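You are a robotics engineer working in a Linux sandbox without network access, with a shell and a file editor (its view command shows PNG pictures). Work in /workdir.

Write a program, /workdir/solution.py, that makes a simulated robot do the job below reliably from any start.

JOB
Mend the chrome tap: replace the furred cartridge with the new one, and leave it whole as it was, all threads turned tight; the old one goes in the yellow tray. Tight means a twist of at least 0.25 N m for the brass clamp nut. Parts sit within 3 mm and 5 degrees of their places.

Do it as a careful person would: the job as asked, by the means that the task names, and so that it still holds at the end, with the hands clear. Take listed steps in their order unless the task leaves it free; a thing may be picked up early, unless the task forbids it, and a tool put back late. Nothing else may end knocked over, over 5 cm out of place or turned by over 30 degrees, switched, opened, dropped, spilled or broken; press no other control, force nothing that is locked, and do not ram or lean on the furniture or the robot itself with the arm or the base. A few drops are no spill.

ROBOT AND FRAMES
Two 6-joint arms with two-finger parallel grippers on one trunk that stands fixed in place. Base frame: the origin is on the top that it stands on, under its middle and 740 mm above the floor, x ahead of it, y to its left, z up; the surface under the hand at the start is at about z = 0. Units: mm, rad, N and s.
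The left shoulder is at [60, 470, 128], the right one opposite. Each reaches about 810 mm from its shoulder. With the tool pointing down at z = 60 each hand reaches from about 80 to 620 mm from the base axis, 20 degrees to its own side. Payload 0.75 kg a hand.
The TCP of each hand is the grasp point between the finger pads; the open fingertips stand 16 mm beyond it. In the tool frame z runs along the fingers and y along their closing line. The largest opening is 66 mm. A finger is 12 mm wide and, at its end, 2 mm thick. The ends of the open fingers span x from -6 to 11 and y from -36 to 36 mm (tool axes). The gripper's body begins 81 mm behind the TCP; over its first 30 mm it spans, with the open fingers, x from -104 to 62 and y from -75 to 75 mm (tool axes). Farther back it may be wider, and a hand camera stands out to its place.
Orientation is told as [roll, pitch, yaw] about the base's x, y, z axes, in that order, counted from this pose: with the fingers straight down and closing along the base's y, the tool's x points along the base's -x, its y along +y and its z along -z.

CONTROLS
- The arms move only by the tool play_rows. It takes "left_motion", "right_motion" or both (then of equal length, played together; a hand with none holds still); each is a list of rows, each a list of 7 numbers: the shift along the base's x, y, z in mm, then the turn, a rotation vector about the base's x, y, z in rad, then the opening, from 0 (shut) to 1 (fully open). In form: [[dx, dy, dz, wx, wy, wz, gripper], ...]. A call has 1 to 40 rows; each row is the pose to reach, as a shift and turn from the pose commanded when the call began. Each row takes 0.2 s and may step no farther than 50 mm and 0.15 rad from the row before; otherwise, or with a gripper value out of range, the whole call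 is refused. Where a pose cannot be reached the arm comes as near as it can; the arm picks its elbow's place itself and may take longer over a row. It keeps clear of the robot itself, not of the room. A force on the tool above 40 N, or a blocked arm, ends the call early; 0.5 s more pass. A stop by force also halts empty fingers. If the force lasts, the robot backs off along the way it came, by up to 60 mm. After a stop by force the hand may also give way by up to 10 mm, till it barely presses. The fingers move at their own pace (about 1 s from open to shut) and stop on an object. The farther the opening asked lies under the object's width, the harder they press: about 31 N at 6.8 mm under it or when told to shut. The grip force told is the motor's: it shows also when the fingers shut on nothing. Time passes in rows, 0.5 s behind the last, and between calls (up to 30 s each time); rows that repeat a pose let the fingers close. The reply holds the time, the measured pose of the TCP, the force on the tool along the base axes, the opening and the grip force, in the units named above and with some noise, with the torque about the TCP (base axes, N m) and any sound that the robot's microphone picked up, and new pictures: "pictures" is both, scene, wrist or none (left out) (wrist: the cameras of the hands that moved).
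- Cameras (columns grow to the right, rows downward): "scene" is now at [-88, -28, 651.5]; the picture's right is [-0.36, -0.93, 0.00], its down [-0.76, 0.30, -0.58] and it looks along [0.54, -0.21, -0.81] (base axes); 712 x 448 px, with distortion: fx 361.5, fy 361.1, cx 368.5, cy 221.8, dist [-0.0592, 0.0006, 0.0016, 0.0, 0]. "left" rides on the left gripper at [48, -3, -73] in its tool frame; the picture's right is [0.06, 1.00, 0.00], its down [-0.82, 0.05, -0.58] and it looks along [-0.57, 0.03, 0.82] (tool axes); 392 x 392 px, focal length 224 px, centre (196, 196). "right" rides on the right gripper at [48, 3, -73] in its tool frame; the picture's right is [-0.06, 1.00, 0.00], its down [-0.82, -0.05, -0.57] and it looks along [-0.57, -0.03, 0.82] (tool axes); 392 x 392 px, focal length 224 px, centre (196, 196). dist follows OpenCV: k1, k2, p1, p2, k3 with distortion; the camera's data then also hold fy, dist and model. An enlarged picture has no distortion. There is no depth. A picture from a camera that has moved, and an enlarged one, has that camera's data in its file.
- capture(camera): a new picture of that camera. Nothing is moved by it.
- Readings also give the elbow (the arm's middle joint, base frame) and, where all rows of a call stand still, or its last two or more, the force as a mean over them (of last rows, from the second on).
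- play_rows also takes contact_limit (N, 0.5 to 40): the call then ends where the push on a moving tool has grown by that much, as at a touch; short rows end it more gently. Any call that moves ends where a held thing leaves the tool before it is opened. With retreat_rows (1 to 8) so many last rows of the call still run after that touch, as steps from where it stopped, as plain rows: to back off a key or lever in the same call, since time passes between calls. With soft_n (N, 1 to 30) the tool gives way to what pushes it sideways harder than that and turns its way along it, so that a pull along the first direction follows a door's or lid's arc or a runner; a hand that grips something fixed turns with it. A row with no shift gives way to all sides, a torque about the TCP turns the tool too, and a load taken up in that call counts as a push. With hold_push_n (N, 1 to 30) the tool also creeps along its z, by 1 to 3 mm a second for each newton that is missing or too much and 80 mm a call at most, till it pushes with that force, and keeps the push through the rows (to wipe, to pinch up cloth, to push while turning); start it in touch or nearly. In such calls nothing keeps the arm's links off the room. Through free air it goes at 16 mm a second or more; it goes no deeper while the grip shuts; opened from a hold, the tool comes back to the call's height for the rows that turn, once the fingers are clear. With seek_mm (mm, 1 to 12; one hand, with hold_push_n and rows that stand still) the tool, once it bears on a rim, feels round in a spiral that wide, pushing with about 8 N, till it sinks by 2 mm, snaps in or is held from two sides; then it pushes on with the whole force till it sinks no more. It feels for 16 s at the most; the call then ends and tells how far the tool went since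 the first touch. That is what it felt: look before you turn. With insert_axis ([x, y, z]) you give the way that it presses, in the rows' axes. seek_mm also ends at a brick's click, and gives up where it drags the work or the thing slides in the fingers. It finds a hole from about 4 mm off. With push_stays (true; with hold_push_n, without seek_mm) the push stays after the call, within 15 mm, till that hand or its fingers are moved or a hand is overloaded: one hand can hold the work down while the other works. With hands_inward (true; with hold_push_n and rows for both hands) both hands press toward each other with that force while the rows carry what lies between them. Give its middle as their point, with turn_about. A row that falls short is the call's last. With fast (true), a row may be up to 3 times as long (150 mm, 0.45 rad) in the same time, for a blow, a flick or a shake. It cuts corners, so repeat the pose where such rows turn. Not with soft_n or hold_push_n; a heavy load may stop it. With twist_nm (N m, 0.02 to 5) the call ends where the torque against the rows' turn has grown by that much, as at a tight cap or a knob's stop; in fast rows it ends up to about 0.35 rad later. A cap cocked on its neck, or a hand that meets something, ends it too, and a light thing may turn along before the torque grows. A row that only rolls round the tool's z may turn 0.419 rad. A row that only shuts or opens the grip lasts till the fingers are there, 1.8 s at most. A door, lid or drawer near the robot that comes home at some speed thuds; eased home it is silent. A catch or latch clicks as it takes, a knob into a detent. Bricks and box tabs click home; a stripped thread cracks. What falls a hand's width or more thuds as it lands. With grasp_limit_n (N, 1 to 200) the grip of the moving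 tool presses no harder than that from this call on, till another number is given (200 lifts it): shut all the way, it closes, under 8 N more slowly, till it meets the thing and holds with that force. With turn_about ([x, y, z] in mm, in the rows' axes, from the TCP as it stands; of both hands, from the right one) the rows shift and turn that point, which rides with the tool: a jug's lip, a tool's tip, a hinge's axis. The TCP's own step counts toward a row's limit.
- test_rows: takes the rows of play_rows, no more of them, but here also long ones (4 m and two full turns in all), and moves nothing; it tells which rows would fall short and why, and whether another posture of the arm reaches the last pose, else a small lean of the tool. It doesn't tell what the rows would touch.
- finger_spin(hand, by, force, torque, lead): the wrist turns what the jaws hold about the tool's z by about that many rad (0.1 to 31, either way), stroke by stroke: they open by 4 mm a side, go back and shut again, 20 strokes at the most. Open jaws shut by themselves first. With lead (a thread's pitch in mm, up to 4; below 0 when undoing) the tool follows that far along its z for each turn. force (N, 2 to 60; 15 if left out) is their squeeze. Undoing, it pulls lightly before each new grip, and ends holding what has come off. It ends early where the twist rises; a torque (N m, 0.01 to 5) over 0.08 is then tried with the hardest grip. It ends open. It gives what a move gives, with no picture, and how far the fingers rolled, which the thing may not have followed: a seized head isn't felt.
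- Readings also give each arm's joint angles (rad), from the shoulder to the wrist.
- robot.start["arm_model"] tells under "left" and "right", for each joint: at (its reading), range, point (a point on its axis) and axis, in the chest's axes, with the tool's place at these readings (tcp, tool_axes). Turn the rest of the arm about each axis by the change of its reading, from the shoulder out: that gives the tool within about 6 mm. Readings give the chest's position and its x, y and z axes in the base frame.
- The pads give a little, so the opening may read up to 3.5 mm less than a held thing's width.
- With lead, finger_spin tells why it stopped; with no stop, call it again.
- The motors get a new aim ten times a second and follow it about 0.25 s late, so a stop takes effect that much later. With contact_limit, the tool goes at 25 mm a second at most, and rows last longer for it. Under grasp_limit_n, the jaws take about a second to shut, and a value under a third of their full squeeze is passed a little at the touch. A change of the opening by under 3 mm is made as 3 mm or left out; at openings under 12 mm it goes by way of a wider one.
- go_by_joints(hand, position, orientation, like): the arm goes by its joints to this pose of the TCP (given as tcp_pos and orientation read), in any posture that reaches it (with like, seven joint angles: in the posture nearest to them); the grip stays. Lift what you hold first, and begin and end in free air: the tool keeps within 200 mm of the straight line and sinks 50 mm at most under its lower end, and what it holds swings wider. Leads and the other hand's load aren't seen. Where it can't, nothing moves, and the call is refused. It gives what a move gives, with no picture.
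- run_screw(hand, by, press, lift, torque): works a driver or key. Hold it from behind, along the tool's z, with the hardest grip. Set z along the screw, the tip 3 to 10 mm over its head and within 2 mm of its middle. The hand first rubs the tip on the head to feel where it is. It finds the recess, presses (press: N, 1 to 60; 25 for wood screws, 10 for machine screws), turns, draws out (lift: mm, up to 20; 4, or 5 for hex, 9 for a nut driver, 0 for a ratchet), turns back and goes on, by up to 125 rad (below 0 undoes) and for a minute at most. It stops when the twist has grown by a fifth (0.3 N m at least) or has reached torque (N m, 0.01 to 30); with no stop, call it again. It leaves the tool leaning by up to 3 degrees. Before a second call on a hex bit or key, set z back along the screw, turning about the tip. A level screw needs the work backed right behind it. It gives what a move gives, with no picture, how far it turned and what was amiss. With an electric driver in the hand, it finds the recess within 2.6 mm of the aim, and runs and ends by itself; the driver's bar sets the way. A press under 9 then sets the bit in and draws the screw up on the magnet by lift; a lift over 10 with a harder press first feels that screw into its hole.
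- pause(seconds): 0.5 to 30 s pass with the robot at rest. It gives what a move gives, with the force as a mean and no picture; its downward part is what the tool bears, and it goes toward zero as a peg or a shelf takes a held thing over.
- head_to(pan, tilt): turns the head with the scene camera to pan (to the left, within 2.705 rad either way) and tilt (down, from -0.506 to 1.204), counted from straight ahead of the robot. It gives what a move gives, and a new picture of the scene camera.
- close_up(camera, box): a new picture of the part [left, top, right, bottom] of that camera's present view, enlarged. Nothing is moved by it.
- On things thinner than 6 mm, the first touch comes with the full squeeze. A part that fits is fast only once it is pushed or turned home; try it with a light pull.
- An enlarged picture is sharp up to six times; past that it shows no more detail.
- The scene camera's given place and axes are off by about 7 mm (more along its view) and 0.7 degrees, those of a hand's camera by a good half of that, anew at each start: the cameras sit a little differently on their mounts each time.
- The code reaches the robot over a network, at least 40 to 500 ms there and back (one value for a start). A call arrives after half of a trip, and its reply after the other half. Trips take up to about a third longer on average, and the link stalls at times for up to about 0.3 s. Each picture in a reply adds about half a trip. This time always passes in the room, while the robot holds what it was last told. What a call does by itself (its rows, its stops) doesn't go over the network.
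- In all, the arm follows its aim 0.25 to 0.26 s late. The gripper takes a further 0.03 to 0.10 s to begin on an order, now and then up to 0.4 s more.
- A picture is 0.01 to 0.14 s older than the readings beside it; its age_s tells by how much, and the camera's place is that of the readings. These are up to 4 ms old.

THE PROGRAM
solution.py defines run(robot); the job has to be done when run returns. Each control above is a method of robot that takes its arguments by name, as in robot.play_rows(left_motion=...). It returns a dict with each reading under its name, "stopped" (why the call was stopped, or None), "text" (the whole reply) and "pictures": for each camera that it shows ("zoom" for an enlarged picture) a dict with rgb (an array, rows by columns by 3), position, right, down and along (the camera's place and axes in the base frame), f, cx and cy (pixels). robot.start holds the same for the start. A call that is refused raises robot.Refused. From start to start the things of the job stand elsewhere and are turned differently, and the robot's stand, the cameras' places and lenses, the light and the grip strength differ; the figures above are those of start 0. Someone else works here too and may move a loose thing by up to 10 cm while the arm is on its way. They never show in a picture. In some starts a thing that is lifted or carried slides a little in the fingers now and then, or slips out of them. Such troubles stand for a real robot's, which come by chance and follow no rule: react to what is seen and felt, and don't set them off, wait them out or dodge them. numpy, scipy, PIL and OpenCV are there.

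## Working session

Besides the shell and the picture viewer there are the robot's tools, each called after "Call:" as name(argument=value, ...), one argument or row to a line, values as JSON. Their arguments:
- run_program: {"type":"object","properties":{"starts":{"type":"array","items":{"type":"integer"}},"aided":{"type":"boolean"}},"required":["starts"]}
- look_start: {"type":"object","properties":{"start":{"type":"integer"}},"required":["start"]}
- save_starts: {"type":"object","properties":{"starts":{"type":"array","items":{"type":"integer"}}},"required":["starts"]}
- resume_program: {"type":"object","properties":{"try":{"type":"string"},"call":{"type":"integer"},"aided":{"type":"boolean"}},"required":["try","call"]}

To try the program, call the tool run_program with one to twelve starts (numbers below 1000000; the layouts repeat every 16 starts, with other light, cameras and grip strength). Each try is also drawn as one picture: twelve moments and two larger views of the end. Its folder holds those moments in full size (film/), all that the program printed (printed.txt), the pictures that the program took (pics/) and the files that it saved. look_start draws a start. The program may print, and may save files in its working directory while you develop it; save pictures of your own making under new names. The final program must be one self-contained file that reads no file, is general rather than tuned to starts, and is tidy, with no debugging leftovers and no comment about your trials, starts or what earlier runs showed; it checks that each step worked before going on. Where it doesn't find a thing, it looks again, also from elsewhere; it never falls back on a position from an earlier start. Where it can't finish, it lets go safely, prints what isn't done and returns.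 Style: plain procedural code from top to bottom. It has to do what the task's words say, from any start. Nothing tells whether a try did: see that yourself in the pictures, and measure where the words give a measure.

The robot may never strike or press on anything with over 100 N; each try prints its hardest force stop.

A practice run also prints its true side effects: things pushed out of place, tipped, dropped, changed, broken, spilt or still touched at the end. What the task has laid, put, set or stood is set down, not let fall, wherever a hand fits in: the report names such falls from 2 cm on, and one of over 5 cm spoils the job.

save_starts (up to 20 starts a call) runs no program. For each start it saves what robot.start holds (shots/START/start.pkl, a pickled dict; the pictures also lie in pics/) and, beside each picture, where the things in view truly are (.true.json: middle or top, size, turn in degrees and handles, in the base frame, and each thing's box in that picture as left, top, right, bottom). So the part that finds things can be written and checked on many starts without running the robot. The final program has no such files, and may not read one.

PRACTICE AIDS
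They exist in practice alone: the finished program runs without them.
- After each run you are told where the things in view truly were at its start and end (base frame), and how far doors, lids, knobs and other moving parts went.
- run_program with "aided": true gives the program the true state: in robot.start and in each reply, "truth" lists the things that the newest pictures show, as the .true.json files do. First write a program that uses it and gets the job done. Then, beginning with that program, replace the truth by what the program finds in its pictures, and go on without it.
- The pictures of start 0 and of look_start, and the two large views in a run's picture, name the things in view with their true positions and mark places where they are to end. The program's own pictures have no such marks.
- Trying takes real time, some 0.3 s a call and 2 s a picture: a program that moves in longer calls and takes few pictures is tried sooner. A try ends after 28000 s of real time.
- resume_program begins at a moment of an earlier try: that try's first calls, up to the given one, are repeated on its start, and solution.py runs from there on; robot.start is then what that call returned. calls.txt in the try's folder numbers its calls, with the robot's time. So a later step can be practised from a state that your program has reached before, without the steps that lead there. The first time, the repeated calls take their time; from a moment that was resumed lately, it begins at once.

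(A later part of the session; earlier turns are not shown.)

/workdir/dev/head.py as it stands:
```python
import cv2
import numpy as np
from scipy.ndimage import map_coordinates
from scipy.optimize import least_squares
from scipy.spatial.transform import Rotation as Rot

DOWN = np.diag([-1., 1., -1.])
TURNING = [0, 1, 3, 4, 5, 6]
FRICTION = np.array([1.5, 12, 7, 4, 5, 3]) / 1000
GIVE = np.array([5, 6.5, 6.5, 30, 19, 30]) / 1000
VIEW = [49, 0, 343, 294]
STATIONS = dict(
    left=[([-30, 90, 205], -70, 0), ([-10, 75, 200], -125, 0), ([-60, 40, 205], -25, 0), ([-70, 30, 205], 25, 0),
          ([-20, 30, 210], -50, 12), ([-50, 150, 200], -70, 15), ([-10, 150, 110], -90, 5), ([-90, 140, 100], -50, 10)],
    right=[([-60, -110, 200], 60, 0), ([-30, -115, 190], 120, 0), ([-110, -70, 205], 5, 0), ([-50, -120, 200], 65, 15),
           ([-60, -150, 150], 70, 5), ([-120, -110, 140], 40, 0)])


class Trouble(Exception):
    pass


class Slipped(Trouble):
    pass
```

```bash
cd /workdir; ls dev; wc -l dev/*.py; cat dev/build.sh
```

```text
an.py
build.sh
core.py
devlog.py
e11.py
e12.py
e13.py
e14.py
edge.py
head.py
lab.py
lg.py
lib0.py
m1.py
old
parts.py
plot.py
shapes.py
steps.py
t30.py
t31.py
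t32.py
t33.py
t34.py
tr.py
vis.py
   37 dev/an.py
  292 dev/core.py
   75 dev/devlog.py
   15 dev/e11.py
    5 dev/e12.py
   18 dev/e13.py
    9 dev/e14.py
   64 dev/edge.py
   26 dev/head.py
   23 dev/lab.py
    9 dev/lg.py
   48 dev/lib0.py
   14 dev/m1.py
  310 dev/parts.py
   17 dev/plot.py
   96 dev/shapes.py
  246 dev/steps.py
   28 dev/t30.py
   15 dev/t31.py
   13 dev/t32.py
    9 dev/t33.py
   21 dev/t34.py
    7 dev/tr.py
  153 dev/vis.py
 1550 total
#!/bin/bash
# build.sh main.py [state.pkl]
cd /workdir/dev
( cat head.py; for f in vis.py edge.py core.py shapes.py parts.py $(ls steps.py 2>/dev/null) devlog.py; do cat $f; echo; echo; done
python3 -c "
import sys,zlib,base64
print('STATE=',repr(base64.b64encode(zlib.compress(open('/workdir/'+sys.argv[1],'rb').read())).decode()) if len(sys.argv)>1 else None)" $2
cat $1 ) > ../solution.py
python3 -m py_compile ../solution.py
```

```bash
cd /workdir/dev; cat head.py vis.py edge.py
```

```text
import cv2
import numpy as np
from scipy.ndimage import map_coordinates
from scipy.optimize import least_squares
from scipy.spatial.transform import Rotation as Rot

DOWN = np.diag([-1., 1., -1.])
TURNING = [0, 1, 3, 4, 5, 6]
FRICTION = np.array([1.5, 12, 7, 4, 5, 3]) / 1000
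GIVE = np.array([5, 6.5, 6.5, 30, 19, 30]) / 1000
VIEW = [49, 0, 343, 294]
STATIONS = dict(
    left=[([-30, 90, 205], -70, 0), ([-10, 75, 200], -125, 0), ([-60, 40, 205], -25, 0), ([-70, 30, 205], 25, 0),
          ([-20, 30, 210], -50, 12), ([-50, 150, 200], -70, 15), ([-10, 150, 110], -90, 5), ([-90, 140, 100], -50, 10)],
    right=[([-60, -110, 200], 60, 0), ([-30, -115, 190], 120, 0), ([-110, -70, 205], 5, 0), ([-50, -120, 200], 65, 15),
           ([-60, -150, 150], 70, 5), ([-120, -110, 140], 40, 0)])


class Trouble(Exception):
    pass


class Slipped(Trouble):
    pass


MAT_Z, SLAB_Z = 9., 29.
SLAB = np.array([65., 90.])      # half sizes of the slab
RES = 2.                         # map pixels per mm
PAD = np.array([90., 115.])


def pose(R, p):
    T = np.eye(4)
    T[:3, :3], T[:3, 3] = R, p
    return T


def inv(T):
    return pose(T[:3, :3].T, -T[:3, :3].T @ T[:3, 3])


def apply(T, X):
    return np.asarray(X, float) @ T[:3, :3].T + T[:3, 3]


def small(v):
    return pose(Rot.from_rotvec(v[3:]).as_matrix(), v[:3])


def told_pose(pic):
    return pose(Rot.from_matrix(np.array([pic['right'], pic['down'], pic['along']]).T).as_matrix(), pic['position'])


def lens(pic):
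    return np.array([[pic['f'], 0, pic['cx'] - .5], [0, pic.get('fy', pic['f']), pic['cy'] - .5], [0, 0, 1.]])


def project(K, T, X):
    c = apply(inv(T), X) @ K.T
    return c[..., :2] / np.maximum(c[..., 2:], 1e-6)


def plane_to_pixels(K, T, z):
    W = inv(T)
    return K @ np.c_[W[:3, 0], W[:3, 1], W[:3, 2] * z + W[:3, 3]]


def warp_points(H, xy):
    q = np.c_[xy, np.ones(len(xy))] @ H.T
    return q[:, :2] / q[:, 2:]


def top_view(img, H, half, res):
    """img redrawn on a plane: columns run along x, rows along y, both from -half."""
    A = np.array([[1 / res, 0, -half[0]], [0, 1 / res, -half[1]], [0, 0, 1]])
    size = tuple(int(2 * h * res) + 1 for h in half)
    return cv2.warpPerspective(img.astype(np.float32), H @ A, size, flags=cv2.INTER_LINEAR | cv2.WARP_INVERSE_MAP)


def grain(g, res):
    g = np.sqrt(np.maximum(g, 0) + 4)
    return cv2.GaussianBlur(g, (0, 0), .7 * res) - cv2.GaussianBlur(g, (0, 0), 4 * res)


def square_up(img, H):
    """Shift, turn and scale H till the slab's side edges and far edge lie where they belong."""
    for reach in (22, 5, 3):
        top = top_view(img, H, PAD, RES)
        core = top[int((PAD[1] - 60) * RES):int((PAD[1] + 60) * RES), int((PAD[0] - 35) * RES):int((PAD[0] + 35) * RES)]
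        k = np.median(core[..., 1] / (core[..., 0] + 1))
        teal = top[..., 1] - k * top[..., 0]
        s = np.arange(-reach - 4, reach + 4.01, .25)
        rows, gaps = [], []
        for mid, n, half in [((x, 90 * y), (0, y), 9) for x in (-18, 0, 18) for y in (-1, 1)] + [((65, y), (1, 0), 6) for y in (-50, 50)]:
            mid, n = np.array(mid, float), np.array(n, float)
            t = np.array([-n[1], n[0]])
            P = (mid + s[:, None, None] * n + np.linspace(-half, half, 25)[:, None] * t + PAD) * RES
            prof = map_coordinates(teal, [P[..., 1], P[..., 0]], order=1, mode='nearest').mean(1)
            step = np.convolve(prof, np.r_[np.ones(8), -np.ones(8)], 'same')
            step[:16] = step[-16:] = 0
            i = int(np.argmax(step))
            lo, hi = prof[i - 10:i - 5].mean(), prof[i + 5:i + 10].mean()
            gaps.append(s[i + 5] - .125 - .25 * np.clip((prof[i - 5:i + 5] - lo) / (hi - lo + 1e-6), 0, 1).sum())
            rows.append([n[0], n[1], mid @ n, n[1] * mid[0] - n[0] * mid[1]])
        fit = least_squares(lambda v: np.array(rows) @ v - gaps, np.zeros(4), loss='soft_l1', f_scale=.5)
        x, y, a, b = fit.x
        H = H @ np.array([[1 + a, -b, x], [b, 1 + a, y], [0, 0, 1]])
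    return H, fit.fun


def make_map(img, H):
    """The slab's grain from above and the spots on it that are matched."""
    g = grain(top_view(img.mean(2), H, PAD, RES), RES)
    spots = np.array([(x, y) for x in np.arange(-56, 57, 7.) for y in np.arange(-80, 81, 7.27)])
    return dict(fine=g, coarse=g[::2, ::2].copy(), spots=np.round(spots))


def match(slab, gray, K, T, res, size, reach, least):
    """Slab spots and the pixels that show them, searched round where the pose T puts them."""
    H = plane_to_pixels(K, T, SLAB_Z)
    ref = slab['fine' if res == RES else 'coarse']
    half = PAD + reach
    scale = np.linalg.norm(T[:3, 3] - [0, 0, SLAB_Z]) / K[0, 0] * res
    if scale < .8:
        gray = cv2.GaussianBlur(gray, (0, 0), .45 / scale)
    g = grain(top_view(gray, H, half, res), res)
    h, r = int(size * res), int(reach * res)
    spots, seen = [], []
    for xy in slab['spots'][::1 if reach < 8 else 2]:
        if (np.abs(xy) + size > SLAB).any():
            continue
        u, v = ((xy + PAD) * res).astype(int)
        c = cv2.matchTemplate(g[v - h:v + h + 2 * r + 1, u - h:u + h + 2 * r + 1], ref[v - h:v + h + 1, u - h:u + h + 1], cv2.TM_CCOEFF_NORMED)
        _, best, _, (i, j) = cv2.minMaxLoc(c)
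        if best < least or not (0 < i < 2 * r and 0 < j < 2 * r):
            continue
        sub = [.5 * (a - b) / (a + b - 2 * best - 1e-9) for a, b in ((c[j, i - 1], c[j, i + 1]), (c[j - 1, i], c[j + 1, i]))]
        spots.append(xy)
        seen.append(xy + (np.array([i, j]) + sub - r) / res)
    return np.array(spots).reshape(-1, 2), np.array(seen).reshape(-1, 2), H


def locate(slab, pic, guess, wide=True):
    """The true pose of a camera from the slab's grain, with the matches used; None where too little is seen."""
    gray, K, T = pic['rgb'].astype(np.float32).mean(2), lens(pic), guess
    for res, size, reach, least, tol in ([(1, 11, 45, .5, 3.)] if wide else []) + [(1, 9, 10, .6, 1.2), (2, 7, 3, .75, .6), (2, 7, 2, .8, .4)]:
        spots, seen, H = match(slab, gray, K, T, res, size, reach, least)
        if len(spots) < 6:
            return None
        _, ok = cv2.estimateAffine2D(spots, seen, ransacReprojThreshold=tol, maxIters=3000)
        if ok is None or ok.sum() < 6:
            return None
        ok = ok.ravel() > 0 if reach > 2 else np.ones(len(ok), bool)
        spots, px = spots[ok], warp_points(H, seen[ok])
        X, mm = np.c_[spots, np.full(len(spots), SLAB_Z)], np.linalg.norm(T[:3, 3] - [0, 0, SLAB_Z]) / K[0, 0]
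        prior = np.repeat([.01, 2.], 3) * tol / 3
        fit = least_squares(lambda v: np.r_[(project(K, T @ small(v), X) - px).ravel() * mm, v * prior], np.zeros(6), loss='soft_l1', f_scale=tol / 4, x_scale=[100] * 3 + [1] * 3)
        T = T @ small(fit.x)
    good = np.hypot(*fit.fun[:-6].reshape(-1, 2).T) < .45
    if good.sum() < 12:
        return None
    cov = np.linalg.inv(fit.jac.T @ fit.jac) * np.mean(fit.fun[:-6].reshape(-1, 2)[good] ** 2) * 4
    return dict(T=T, K=K, spots=spots[good], px=px[good], mm=mm, rms=np.sqrt(np.mean(fit.fun[:-6].reshape(-1, 2)[good] ** 2)), sigma=np.degrees(np.sqrt(np.trace(cov[3:, 3:]))))


def true_shape(views):
    """The stretch, shear and keystone of the map that make all views of it agree."""
    def bend(v):
        return np.array([[1 + v[0], v[1], 0], [0, 1, 0], [v[2] / 100, v[3] / 100, 1]])

    def gaps(v):
        out = [v[:4] * 5]
        for k, w in enumerate(views):
            X = np.c_[warp_points(bend(v), w['spots']), np.full(len(w['spots']), SLAB_Z)]
            out.append((project(w['K'], w['T'] @ small(v[4 + 6 * k:10 + 6 * k]), X) - w['px']).ravel() * w['mm'])
        return np.concatenate(out)
    fit = least_squares(gaps, np.zeros(4 + 6 * len(views)), x_scale='jac')
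    return bend(fit.x)
def slopes(pic, blur=1.):
    g = cv2.GaussianBlur(np.sqrt(pic['rgb'].astype(np.float32) + 4), (0, 0), blur)
    return cv2.Sobel(g, cv2.CV_32F, 1, 0, scale=.125 * blur), cv2.Sobel(g, cv2.CV_32F, 0, 1, scale=.125 * blur)


def sample(img, px):
    flat = px.reshape(-1, px.shape[-2], 2).astype(np.float32)
    return cv2.remap(img, flat[..., 0], flat[..., 1], cv2.INTER_LINEAR).reshape(px.shape[:-1] + img.shape[2:])


def edge_strength(slope, px, normal):
    """How strongly the colour changes at these pixels across, and not along, the expected edge."""
    gx, gy = sample(slope[0], px), sample(slope[1], px)
    nx, ny = normal[..., :1], normal[..., 1:]
    return np.maximum(np.linalg.norm(gx * nx + gy * ny, axis=-1) - np.linalg.norm(gy * nx - gx * ny, axis=-1), 0)


def line(a, b, n=12):
    a, b = np.array(a, float), np.array(b, float)
    return np.c_[a + np.linspace(.08, .92, n)[:, None] * (b - a), np.tile((b - a) / np.linalg.norm(b - a), (n, 1))]


def circle(r, z, start=0, end=360, n=60):
    a = np.radians(np.linspace(start, end, n, endpoint=False))
    return np.c_[r * np.cos(a), r * np.sin(a), np.full(n, z), -np.sin(a), np.cos(a), np.zeros(n)]


def drawn(K, T, outline):
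    """Pixels and pixel normals of an outline (rows of point and direction) for a camera at T."""
    px = project(K, T, outline[..., :3])
    t = project(K, T, outline[..., :3] + .05 * outline[..., 3:]) - px
    return px, t[..., ::-1] * [1, -1] / (np.linalg.norm(t, axis=-1, keepdims=True) + 1e-12)


def fit_outline(views, spread, tries=(), reaches=(8, 5, 3, 2), cap=.25):
    """Find the numbers v that lay outlines on the pictures' edges.

    Each view is (picture, function of v that gives pixels and normals). The best of the tries is refined;
    spread says how far each number is expected from zero. Gives v and the share of the outline that was seen.
    """
    spread = np.array(spread, float)
    v = np.zeros(len(spread))
    if len(tries):
        coarse = [slopes(pic, 2.) for pic, _ in views]
        score = [np.mean([np.minimum(edge_strength(s, *draw(t)), cap).mean() for s, (_, draw) in zip(coarse, views)]) for t in tries]
        v = np.array(tries[int(np.argmax(score))], float)
    fine = [slopes(pic, 1.2) for pic, _ in views]
    for reach in reaches:
        s = np.arange(-reach, reach + .01, .25)
        marks = []
        for slope, (_, draw) in zip(fine, views):
            px, n = draw(v)
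            e = edge_strength(slope, px[:, None] + s[:, None] * n[:, None], n[:, None])
            i = np.argmax(e * (1 - .5 * (s / reach) ** 2), 1)
            peak = e[np.arange(len(i)), i]
            weight = np.clip(peak / (.4 * cap), 0, 1) * (np.abs(s[i]) < reach)
            marks.append((px + s[i, None] * n, n, weight))

        def gaps(u):
            return np.concatenate([((draw(u * spread)[0] - at) * n).sum(1) * w for (_, draw), (at, n, w) in zip(views, marks)] + [.3 * u])
        fit = least_squares(gaps, v / spread, loss='cauchy', f_scale=max(.6, reach / 4), diff_step=1e-4, x_scale=1.)
        v = fit.x * spread
    weight = np.concatenate([m[2] for m in marks])
    return v, np.mean((np.abs(fit.fun[:len(weight)]) < 1.2 * weight) & (weight > .4))
```

```bash
cd /workdir/dev; cat core.py shapes.py
```

```text
def rotation(v):
    return cv2.Rodrigues(np.asarray(v, float))[0]


def rotation_vector(R):
    return Rot.from_matrix(R).as_rotvec()


def aimed(p, yaw, tilt=0.):
    """Tool pose at p, turned by yaw about the vertical, the fingers swung forward by tilt (degrees)."""
    return pose(rotation([0, 0, np.radians(yaw)]) @ rotation([0, -np.radians(tilt), 0]) @ DOWN, p)


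def moved(T, shift):
    return pose(T[:3, :3], T[:3, 3] + shift)


def turned(T, angle):
    """T turned about its own z axis (degrees)."""
    return T @ small([0, 0, 0, 0, 0, np.radians(angle)])


def gap(A, B):
    """Shift and rotation vector that lead from pose B to pose A."""
    return np.r_[A[:3, 3] - B[:3, 3], rotation_vector(A[:3, :3] @ B[:3, :3].T)]


def act(job, control, **arguments):
    reply = getattr(job['robot'], control)(**arguments)
    if 'left_tcp_pos' in reply:
        job['now'] = reply
    job['heard'] += ' '.join(text for text in reply['text'].split('\n') if text.startswith('heard'))
    return reply


def read_pose(job, hand):
    now = job['now']
    return pose(Rot.from_euler('xyz', now[hand + '_orientation']).as_matrix() @ DOWN, now[hand + '_tcp_pos'])


def new_arm(job, hand):
    start = job['now']
    model, chest = start['arm_model'][hand], np.array(start['chest position'], float)
    axes = np.array(model['axis'], float)[TURNING]
    return dict(at=np.array(model['at'], float)[TURNING], points=np.array(model['point'], float)[TURNING] + chest,
                axes=axes / np.linalg.norm(axes, axis=1, keepdims=True), range=np.array(model['range'], float)[TURNING],
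                home=pose(Rot.from_matrix(np.array(model['tool_axes']).T).as_matrix(), np.array(model['tcp']) + chest),
                mount=inv(read_pose(job, hand)) @ told_pose(start['pictures'][hand]),
                errors=np.zeros(24), trim=np.eye(4), views=[], grip=1., axis=DOWN[:, 2], load=None)


def chain(arm, q):
    """Tool pose and Jacobian at the joint angles q."""
    T, axes, points = np.eye(4), [], []
    for angle, axis, point in zip(q - arm['at'], arm['axes'], arm['points']):
        axes.append(T[:3, :3] @ axis)
        points.append(apply(T, point))
        R = rotation(axis * angle)
        T = T @ pose(R, point - R @ point)
    T = T @ arm['home']
    return T, np.r_[np.cross(axes, T[:3, 3] - points).T, np.transpose(axes)]


def solve_joints(arm, forward, goal, q):
    """Joint angles near q at which forward gives the goal, and how many mm are left over."""
    weight = np.repeat([1., 70.], 3)
    for _ in range(40):
        miss = gap(goal, forward(q)) * weight
        if np.abs(miss).max() < .01:
            break
        J = chain(arm, q)[1] * weight[:, None]
        step = np.linalg.solve(J.T @ J + 2 * np.eye(6), J.T @ miss)
        q = np.clip(q + step / max(1, np.abs(step).max() / .4), *arm['range'].T)
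    return q, np.linalg.norm(miss)


def joints(job, hand):
    arm = job[hand]
    q = np.array(job['now'][hand + '_joint angles'], float)[TURNING]
    return solve_joints(arm, lambda a: chain(arm, a)[0], read_pose(job, hand), q)[0]


def bent_tool(job, arm, q, errors):
    """The tool in the tap's frame, given the joints' offsets and sag and the errors of foot and flange."""
    T, J = chain(arm, q)
    load = -(J[:3] + np.cross(J[3:].T, -110 * T[:3, 2]).T)[2] / 500
    return small(errors[12:18]) @ job['base'] @ chain(arm, q + errors[:6] + errors[6:12] * load)[0] @ small(np.r_[errors[18:21], 0, 0, 0])


def tool_at(job, hand, q):
    return job[hand]['trim'] @ bent_tool(job, job[hand], q, job[hand]['errors'])


def tool(job, hand):
    return tool_at(job, hand, joints(job, hand))


def calibrate(job, hand):
    arm = job[hand]
    spread = np.r_[[.05] * 6, 0.001, .03, .05, .03, .03, .001, 8, 8, 8, .006, .006, .02, .3, .3, .7, .007, .007, .007]

    def camera(errors):
        tips = pose(np.eye(3), [0, 0, 16])
        return tips @ small(np.r_[0, 0, 0, errors[21:]]) @ inv(tips) @ arm['finger_mount']

    def gaps(u):
        errors = u * spread
        return np.r_[np.ravel([gap(bent_tool(job, arm, w['q'], errors) @ camera(errors), w['T']) / np.repeat([.4, .0017], 3) / max(1, w['sigma'] / .15) for w in arm['views']]), u]
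    fit = least_squares(gaps, arm['errors'] / spread, loss='soft_l1', f_scale=2., max_nfev=12)
    arm['errors'], arm['trim'] = fit.x * spread, np.eye(4)
    arm['mount'] = camera(arm['errors'])
    return np.sqrt(np.mean(fit.fun[:-24] ** 2))


def joints_for(job, hand, goal):
    return solve_joints(job[hand], lambda q: tool_at(job, hand, q), goal, joints(job, hand))


def play(job, hand, steps, grip=None, **options):
    arm = job[hand]
    if grip is not None:
        arm['grip'] = float(grip)
    reply = act(job, 'play_rows', **{hand + '_motion': [[float(x) for x in s] + [arm['grip']] for s in steps]}, **options)
    arm['axis'] = read_pose(job, hand)[:3, 2] if 'the measured one' in reply['text'] else rotation(steps[-1][3:]) @ arm['axis']
    return reply


def ramp(change, pace=25.):
    n = max(1, int(np.ceil(max(np.linalg.norm(change[:3]) / min(pace, 30), np.linalg.norm(change[3:]) / min(.095, pace / 180)))))
    return [change * (i + 1) / n for i in range(n)]


def lag(job, hand, q):
    """How far friction holds each joint behind its aim, as the motors' torques tell."""
    T, J = chain(job[hand], q)
    at_wrist = J[:3] + np.cross(J[3:].T, -199.7 * T[:3, 2]).T
    return -GIVE * (at_wrist.T @ job['now'][hand + '_contact_force'] / 1000 + J[3:].T @ job['now'][hand + '_wrist_torque'])


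def go(job, hand, goal, pace=25., grip=None, rest=0, **options):
    """Move the true tool straight to the goal, each joint's aim leading by what its friction takes."""
    arm, start, q = job[hand], tool(job, hand), joints(job, hand)
    behind = np.clip(lag(job, hand, q), -FRICTION, FRICTION)
    rows, moving, stirred = [], np.zeros(6), np.zeros(6)
    for step in ramp(gap(goal, start), pace):
        on_way, last = pose(rotation(step[3:]) @ start[:3, :3], start[:3, 3] + step[:3]), q
        q, short = solve_joints(arm, lambda a: tool_at(job, hand, a), on_way, last)
        if short > 8:
            raise Trouble('the %s hand cannot reach %s' % (hand, on_way[:3, 3].round()))
        moving = np.clip(moving + (q - last) / .04, -1, 1)
        stirred = np.maximum(stirred, np.abs(moving))
        rows.append(gap(chain(arm, q + FRICTION * moving - stirred * behind)[0], read_pose(job, hand)))
    return play(job, hand, rows + rows[-1:] * rest, grip, **options)


def picture(job, camera, box=None):
    if box is None:
        return act(job, 'capture', camera=camera)['pictures'][camera]
    return act(job, 'close_up', camera=camera, box=[int(round(b)) for b in box])['pictures']['zoom']


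def finger_outline(width):
    out = []
    for side in (-1, 1):
        m = np.array([1, side, 1.])
        front, back = np.array([4.8, width / 2, 16]), np.array([-4.8, width / 2 - .1, 16])
        out += [line(front * m, back * m), line((front + [0, 2, 0]) * m, (front + [3.52, 8.41, -16]) * m), line(back * m, (back + [-6.19, 1.67, -16]) * m)]
    return np.vstack(out) + [4.05, 0, -.8, 0, 0, 0]


def find_fingers(job, hand):
    """Where the hand's camera sits, as told by the fingertips in its picture."""
    arm, views = job[hand], []
    for grip in (.35, 1.):
        play(job, hand, [np.zeros(6)] * 2, grip)
        pic = picture(job, hand, [88, 68, 304, 284])
        outline = finger_outline(job['now'][hand + '_gripper_width'])
        views.append((pic, lambda v, K=lens(pic), outline=outline: drawn(K, arm['mount'] @ small(v), outline)))
    tries = [(x, y, z, 0, 0, 0) for x in np.arange(-12, 12.1, .75) for y in np.arange(-12, 12.1, .75) for z in range(-9, 10, 3)]
    v, seen = fit_outline(views, [5, 5, 5, .004, .004, .007], tries)
    arm['finger_mount'] = arm['mount'] = arm['mount'] @ small(v)
    return seen > .6


def on_plane(pic, middle, z, half, res):
    """A camera's picture redrawn on the level plane at z round middle (base frame), lens distortion removed."""
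    x, y = np.meshgrid(*[np.arange(-h, h + 1e-6, 1 / res) + m for h, m in zip(half, middle)])
    c = apply(inv(told_pose(pic)), np.stack([x, y, np.full_like(x, z)], -1))
    px = cv2.projectPoints(c.reshape(-1, 3), np.zeros(3), np.zeros(3), lens(pic), np.array(pic.get('dist', np.zeros(5)), float))[0]
    return sample(pic['rgb'].astype(np.float32), px.reshape(x.shape + (2,)))


def box_round(pic, points, aspect=1.):
    """A box of the given shape in this camera's view that holds these points of its own frame."""
    px = cv2.projectPoints(np.array(points, float), np.zeros(3), np.zeros(3), lens(pic), np.array(pic.get('dist', np.zeros(5)), float))[0][:, 0]
    size = np.array(pic['rgb'].shape[1::-1], float)
    half = np.minimum(max(np.ptp(px[:, 0]) / aspect, np.ptp(px[:, 1])) / 2 * np.array([aspect, 1]), size / 2)
    mid = np.clip((px.min(0) + px.max(0)) / 2, half, size - half)
    return np.r_[mid - half, mid + half]


def find_slab(pic):
    """Middle and turn of the granite slab: the speckled patch inside the teal mat."""
    res, middle, half = .5, np.array([330., 0.]), np.array([330., 480.])
    top = cv2.GaussianBlur(on_plane(pic, middle, MAT_Z, half, res), (0, 0), 1)
    green = np.log((top[..., 1] + 3) / (top[..., 0] + 3))
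    wood = np.median(green[(top[..., 0] > 1.3 * top[..., 2]) & (top[..., 1] > 30)])
    teal = ((green > wood + .25) & (top[..., 1] > .8 * top[..., 2]) & (top[..., 1] > 15)).astype(np.uint8)
    teal = cv2.morphologyEx(teal, cv2.MORPH_OPEN, np.ones((3, 3), np.uint8))
    contours = cv2.findContours(teal, cv2.RETR_EXTERNAL, cv2.CHAIN_APPROX_NONE)[0]
    if not contours:
        return None
    centre, size, angle = cv2.minAreaRect(max(contours, key=cv2.contourArea))
    if abs(max(size) / res - 588) > 45 or abs(min(size) / res - 318) > 45:
        return None
    turn = np.radians((angle + 45) % 90 - 45)
    return np.array(centre) / res - half + middle + rotation([0, 0, turn])[:2, :2] @ [40, 0], turn


def map_slab(job):
    for pan, tilt in ((0, .95), (0, .8), (.3, .95), (-.3, .95)):
        pic = act(job, 'head_to', pan=pan, tilt=tilt)['pictures']['scene']
        found = find_slab(pic)
        if found is None:
            continue
        job['base'] = pose(np.eye(3), np.r_[-found[0], 0])
        job['base'] = small([0, 0, 0, 0, 0, -found[1]]) @ job['base']
        corners = [(x, y, SLAB_Z) for x in (-88, 88) for y in (-113, 113)]
        near = picture(job, 'scene', box_round(pic, apply(inv(job['base'] @ told_pose(pic)), corners), 1.59))
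        H, misfit = square_up(near['rgb'], plane_to_pixels(lens(near), job['base'] @ told_pose(near), SLAB_Z))
        if np.abs(misfit).max() < 2:
            job['slab'] = make_map(near['rgb'], H)
            job['slab'].update(rgb=near['rgb'], H=H)
            job['overview'] = pic
            return
    raise Trouble('the tap was not found')


def survey(job, hand, stations):
    """Learn how the arm truly stands from pictures of the slab, taken at these tool poses."""
    arm = job[hand]
    for station in stations:
        if joints_for(job, hand, station)[1] > 1:
            continue
        go(job, hand, station, 35, rest=2)
        pic, q = picture(job, hand, VIEW), joints(job, hand)
        view = locate(job['slab'], pic, tool_at(job, hand, q) @ arm['mount'])
        if view is not None:
            arm['views'].append(dict(view, q=q, pic=pic))
            if len(arm['views']) < 3:
                calibrate(job, hand)
    if len(arm['views']) < 4:
        raise Trouble('the %s camera does not make out the slab' % hand)


def refine_map(job, hand):
    arm, slab = job[hand], job['slab']
    for _ in range(2):
        slab['H'] = square_up(slab['rgb'], slab['H'] @ np.linalg.inv(true_shape(arm['views'])))[0]
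        slab.update(make_map(slab['rgb'], slab['H']))
        for view in arm['views']:
            view.update(locate(slab, view['pic'], view['T'], False) or {})


def look(job, hand, box=VIEW):
    """A picture of the hand's camera with its true pose, which is checked against the slab where that shows."""
    arm = job[hand]
    pic, q = picture(job, hand, box), joints(job, hand)
    guess = tool_at(job, hand, q) @ arm['mount']
    view = locate(job['slab'], pic, guess, False) if box is VIEW else None
    if view is not None and view['sigma'] < .3:
        arm['trim'] = view['T'] @ inv(guess) @ arm['trim']
    pic['T'] = tool_at(job, hand, q) @ arm['mount']
    return pic


def get_ready(job):
    for hand in ('left', 'right'):
        job[hand] = new_arm(job, hand)
    job['base'] = np.eye(4)
    for hand, side in (('left', 1), ('right', -1)):
        go(job, hand, aimed([210, 320 * side, 280], -45 * side), 30)
    map_slab(job)
    for hand, side in (('left', 1), ('right', -1)):
        go(job, hand, aimed([-100, 200 * side, 200], -60 * side, 0), 40, rest=1)
        if not find_fingers(job, hand):
            raise Trouble('fingers')
        survey(job, hand, [aimed(*station) for station in STATIONS[hand]])
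        if hand == 'left':
            refine_map(job, hand)
        calibrate(job, hand)
        go(job, hand, rest_pose(hand), 30)
# Each part is told from the middle of its top face: arcs are (radius, height, from, to) in degrees from the
# side that faces the camera, flanks (radius, bottom, top); seat is the top's height on the tap, hold the
# height of the pads' middle, width what the gripper reads on it.
PARTS = dict(
    lever=dict(arcs=[(22.2, 0, -60, 60), (24.25, -2, 0, 360)], dots=[-6.13, 6.13], radius=24, height=26, tint=(.17, 0),
               hold=-5, width=46.7, meets=184, seat=165, slack=5, place=(-95, 235)),
    shroud=dict(arcs=[(25.25, 0, 0, 360), (9.8, 0, 0, 360)], radius=25, height=38, tint=(.17, 0),
                hold=-14, width=48.7, meets=171, seat=139, slack=6, place=(0, 235)),
    nut=dict(arcs=[(21.25, 0, 0, 360), (9.6, 0, 0, 360)], radius=21, height=27, tint=(.37, -.57),
             hold=-5, width=40.3, meets=162, seat=133, slack=7, place=(-50, 150)),
    ring=dict(arcs=[(16.15, 0, 0, 360), (16.15, -9, -65, 65), (9.6, -1, -70, 70), (9.5, -8, 130, 230)], radius=16, height=9, tint=(1.1, -.17),
              hold=8, width=30., meets=167, seat=129, slack=3, place=(35, 145)),
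    cartridge=dict(arcs=[(12.5, -23.3, -100, 100), (12.5, -61, -70, 70), (9, -23.3, -70, 70), (9, -.7, -100, 100)],
                   flanks=[(12.5, -61, -23.3), (9, -23.3, -1)], radius=14, height=65.5, tint=(-.55, .65),
                   hold=-3, width=16.5, meets=179, seat=143.5, slack=9),
    socket=dict(arcs=[(16.55, 0, 0, 360), (13.2, -1.5, 0, 360), (25.15, -13, -110, 110)], seat=114),
    stem=dict(arcs=[(12.5, -23.3, -90, 90), (9, -23.3, -70, 70), (9, -.7, -110, 110)], boxes=[(4.2, 4.2, 13.8)], seat=143.5),
    tray=dict(boxes=[(45, 55, 0), (40, 50, 0)], radius=48, height=30, tint=(.45, -1.)))


def outline_of(part, P, eye):
    """The edges that a part at the pose P shows to an eye."""
    x, y, _ = apply(inv(P), eye)
    round_edges = [circle(r, z, a, b, int(np.clip(r * (b - a) / 100, 16, 70))) for r, z, a, b in part.get('arcs', [])]
    for r, low, high in part.get('flanks', []):
        a = np.arccos(r / max(r, np.hypot(x, y)))
        round_edges += [line([r * np.cos(a), side * r * np.sin(a), low], [r * np.cos(a), side * r * np.sin(a), high], int((high - low) / 2)) for side in (-1, 1)]
    fixed = [circle(3, 0, n=20) + [0, y, 0, 0, 0, 0] for y in part.get('dots', [])]
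    for a, b, z in part.get('boxes', []):
        corners = [(a, b, z), (-a, b, z), (-a, -b, z), (a, -b, z)]
        fixed += [line(corners[i - 1], corners[i]) for i in range(4)]
    facing = P @ small([0, 0, 0, 0, 0, np.arctan2(y, x)])
    return np.vstack([np.c_[apply(Q, edge[:, :3]), edge[:, 3:] @ Q[:3, :3].T] for Q, edges in ((facing, round_edges), (P, fixed)) for edge in edges])


def grid(reach, step):
    axes = [np.arange(-np.ceil(r / step), np.ceil(r / step) + 1) * step for r in reach]
    return np.stack(np.meshgrid(*axes), -1).reshape(-1, len(reach))


def scan(pic, slope, outline, shifts):
    """How well an outline lies on the picture's edges at each of these shifts."""
    scores = []
    for some in np.array_split(shifts, len(shifts) // 2000 + 1):
        px, normal = drawn(lens(pic), pic['T'], outline + np.c_[some, 0 * some][:, None])
        scores.append(np.minimum(edge_strength(slope, px, normal) / .25, 1).mean(1))
    return np.concatenate(scores)


def fit_part(pic, part, guess, reach, turn=(0, 0, 0), turns=(0,)):
    """The pose of a part near the guess, and the share of its outline that was seen.

    It is sought within reach (mm along its own axes) and at each of the turns; turn tells how freely it may then lean and turn.
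    """
    K, eye = lens(pic), pic['T'][:3, 3]
    scale = K[0, 0] / np.linalg.norm(guess[:3, 3] - eye)
    wide = np.array(reach) * (np.array(reach) > 1)
    step = max(2.5 / scale, (np.prod(2 * wide[wide > 0]) * len(turns) / 20000) ** (1 / (wide > 0).sum()))
    shifts, slope = grid(wide, step) @ guess[:3, :3].T, slopes(pic, .8 * step * scale)
    scores = np.array([scan(pic, slope, outline_of(part, turned(guess, a), eye), shifts) for a in turns])
    i, j = np.unravel_index(np.argmax(scores), scores.shape)

    def placed(v):
        return turned(moved(guess, shifts[j]) @ small(np.r_[v[:5], 0]), turns[i] + np.degrees(v[5]))
    spread = np.maximum(np.r_[np.minimum(reach, 5), turn], [1e-3] * 3 + [1e-5] * 3)
    v, seen = fit_outline([(pic, lambda v: drawn(K, pic['T'], outline_of(part, placed(v), eye)))], spread, reaches=(4, 3, 2))
    return placed(v), seen


def colours_at(pic, P, points):
    return sample(cv2.blur(pic['rgb'].astype(np.float32), (5, 5)), project(lens(pic), pic['T'], apply(P, points)))


def colour_match(pic, name):
    """For places on and round the mat (x, y), how well a patch of the part's colour and size shows there."""
    part, middle, half = PARTS[name], np.array([-40., 0.]), np.array([230., 380.])
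    z = MAT_Z + (25 if name == 'cartridge' else part['height'])
    top = top_view(pic['rgb'], plane_to_pixels(lens(pic), moved(pic['T'], np.r_[-middle, 0]), z), half, .5)
    colour, shown = np.log((top[..., ::2] + 8) / (top[..., 1:2] + 8)), top.max(2) > 0
    y, x = np.mgrid[:len(top), :top.shape[1]] * 2 - half[::-1, None, None]
    on_mat = colour[shown & (np.abs(x) < 150) & (np.abs(y) < 280)]
    mat = np.median(on_mat[on_mat[:, 0] <= np.median(on_mat[:, 0])], 0) if len(on_mat) else 0
    like = shown * np.clip(1.3 - 1.7 * np.linalg.norm(colour - mat - part['tint'], axis=2) / np.linalg.norm(part['tint']), 0, 1)
    r = np.hypot(*np.mgrid[-32:33, -32:33]) * 2 - part['radius']
    inside, outside = r < 0, (r > 5) & (r < 15)
    return np.stack([x, y], -1) + middle, cv2.filter2D(like.astype(np.float32), -1, inside / inside.sum() - outside / outside.sum())


def colour_spots(pic, name):
    """The places where the part may be, by its colour, the likeliest first."""
    places, score = colour_match(pic, name)
    spots = []
    while len(spots) < 4 and score.max() > .15:
        spots.append(places[np.unravel_index(np.argmax(score), score.shape)])
        score[np.linalg.norm(places - spots[-1], axis=2) < 1.6 * PARTS[name]['radius']] = 0
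    return spots
```

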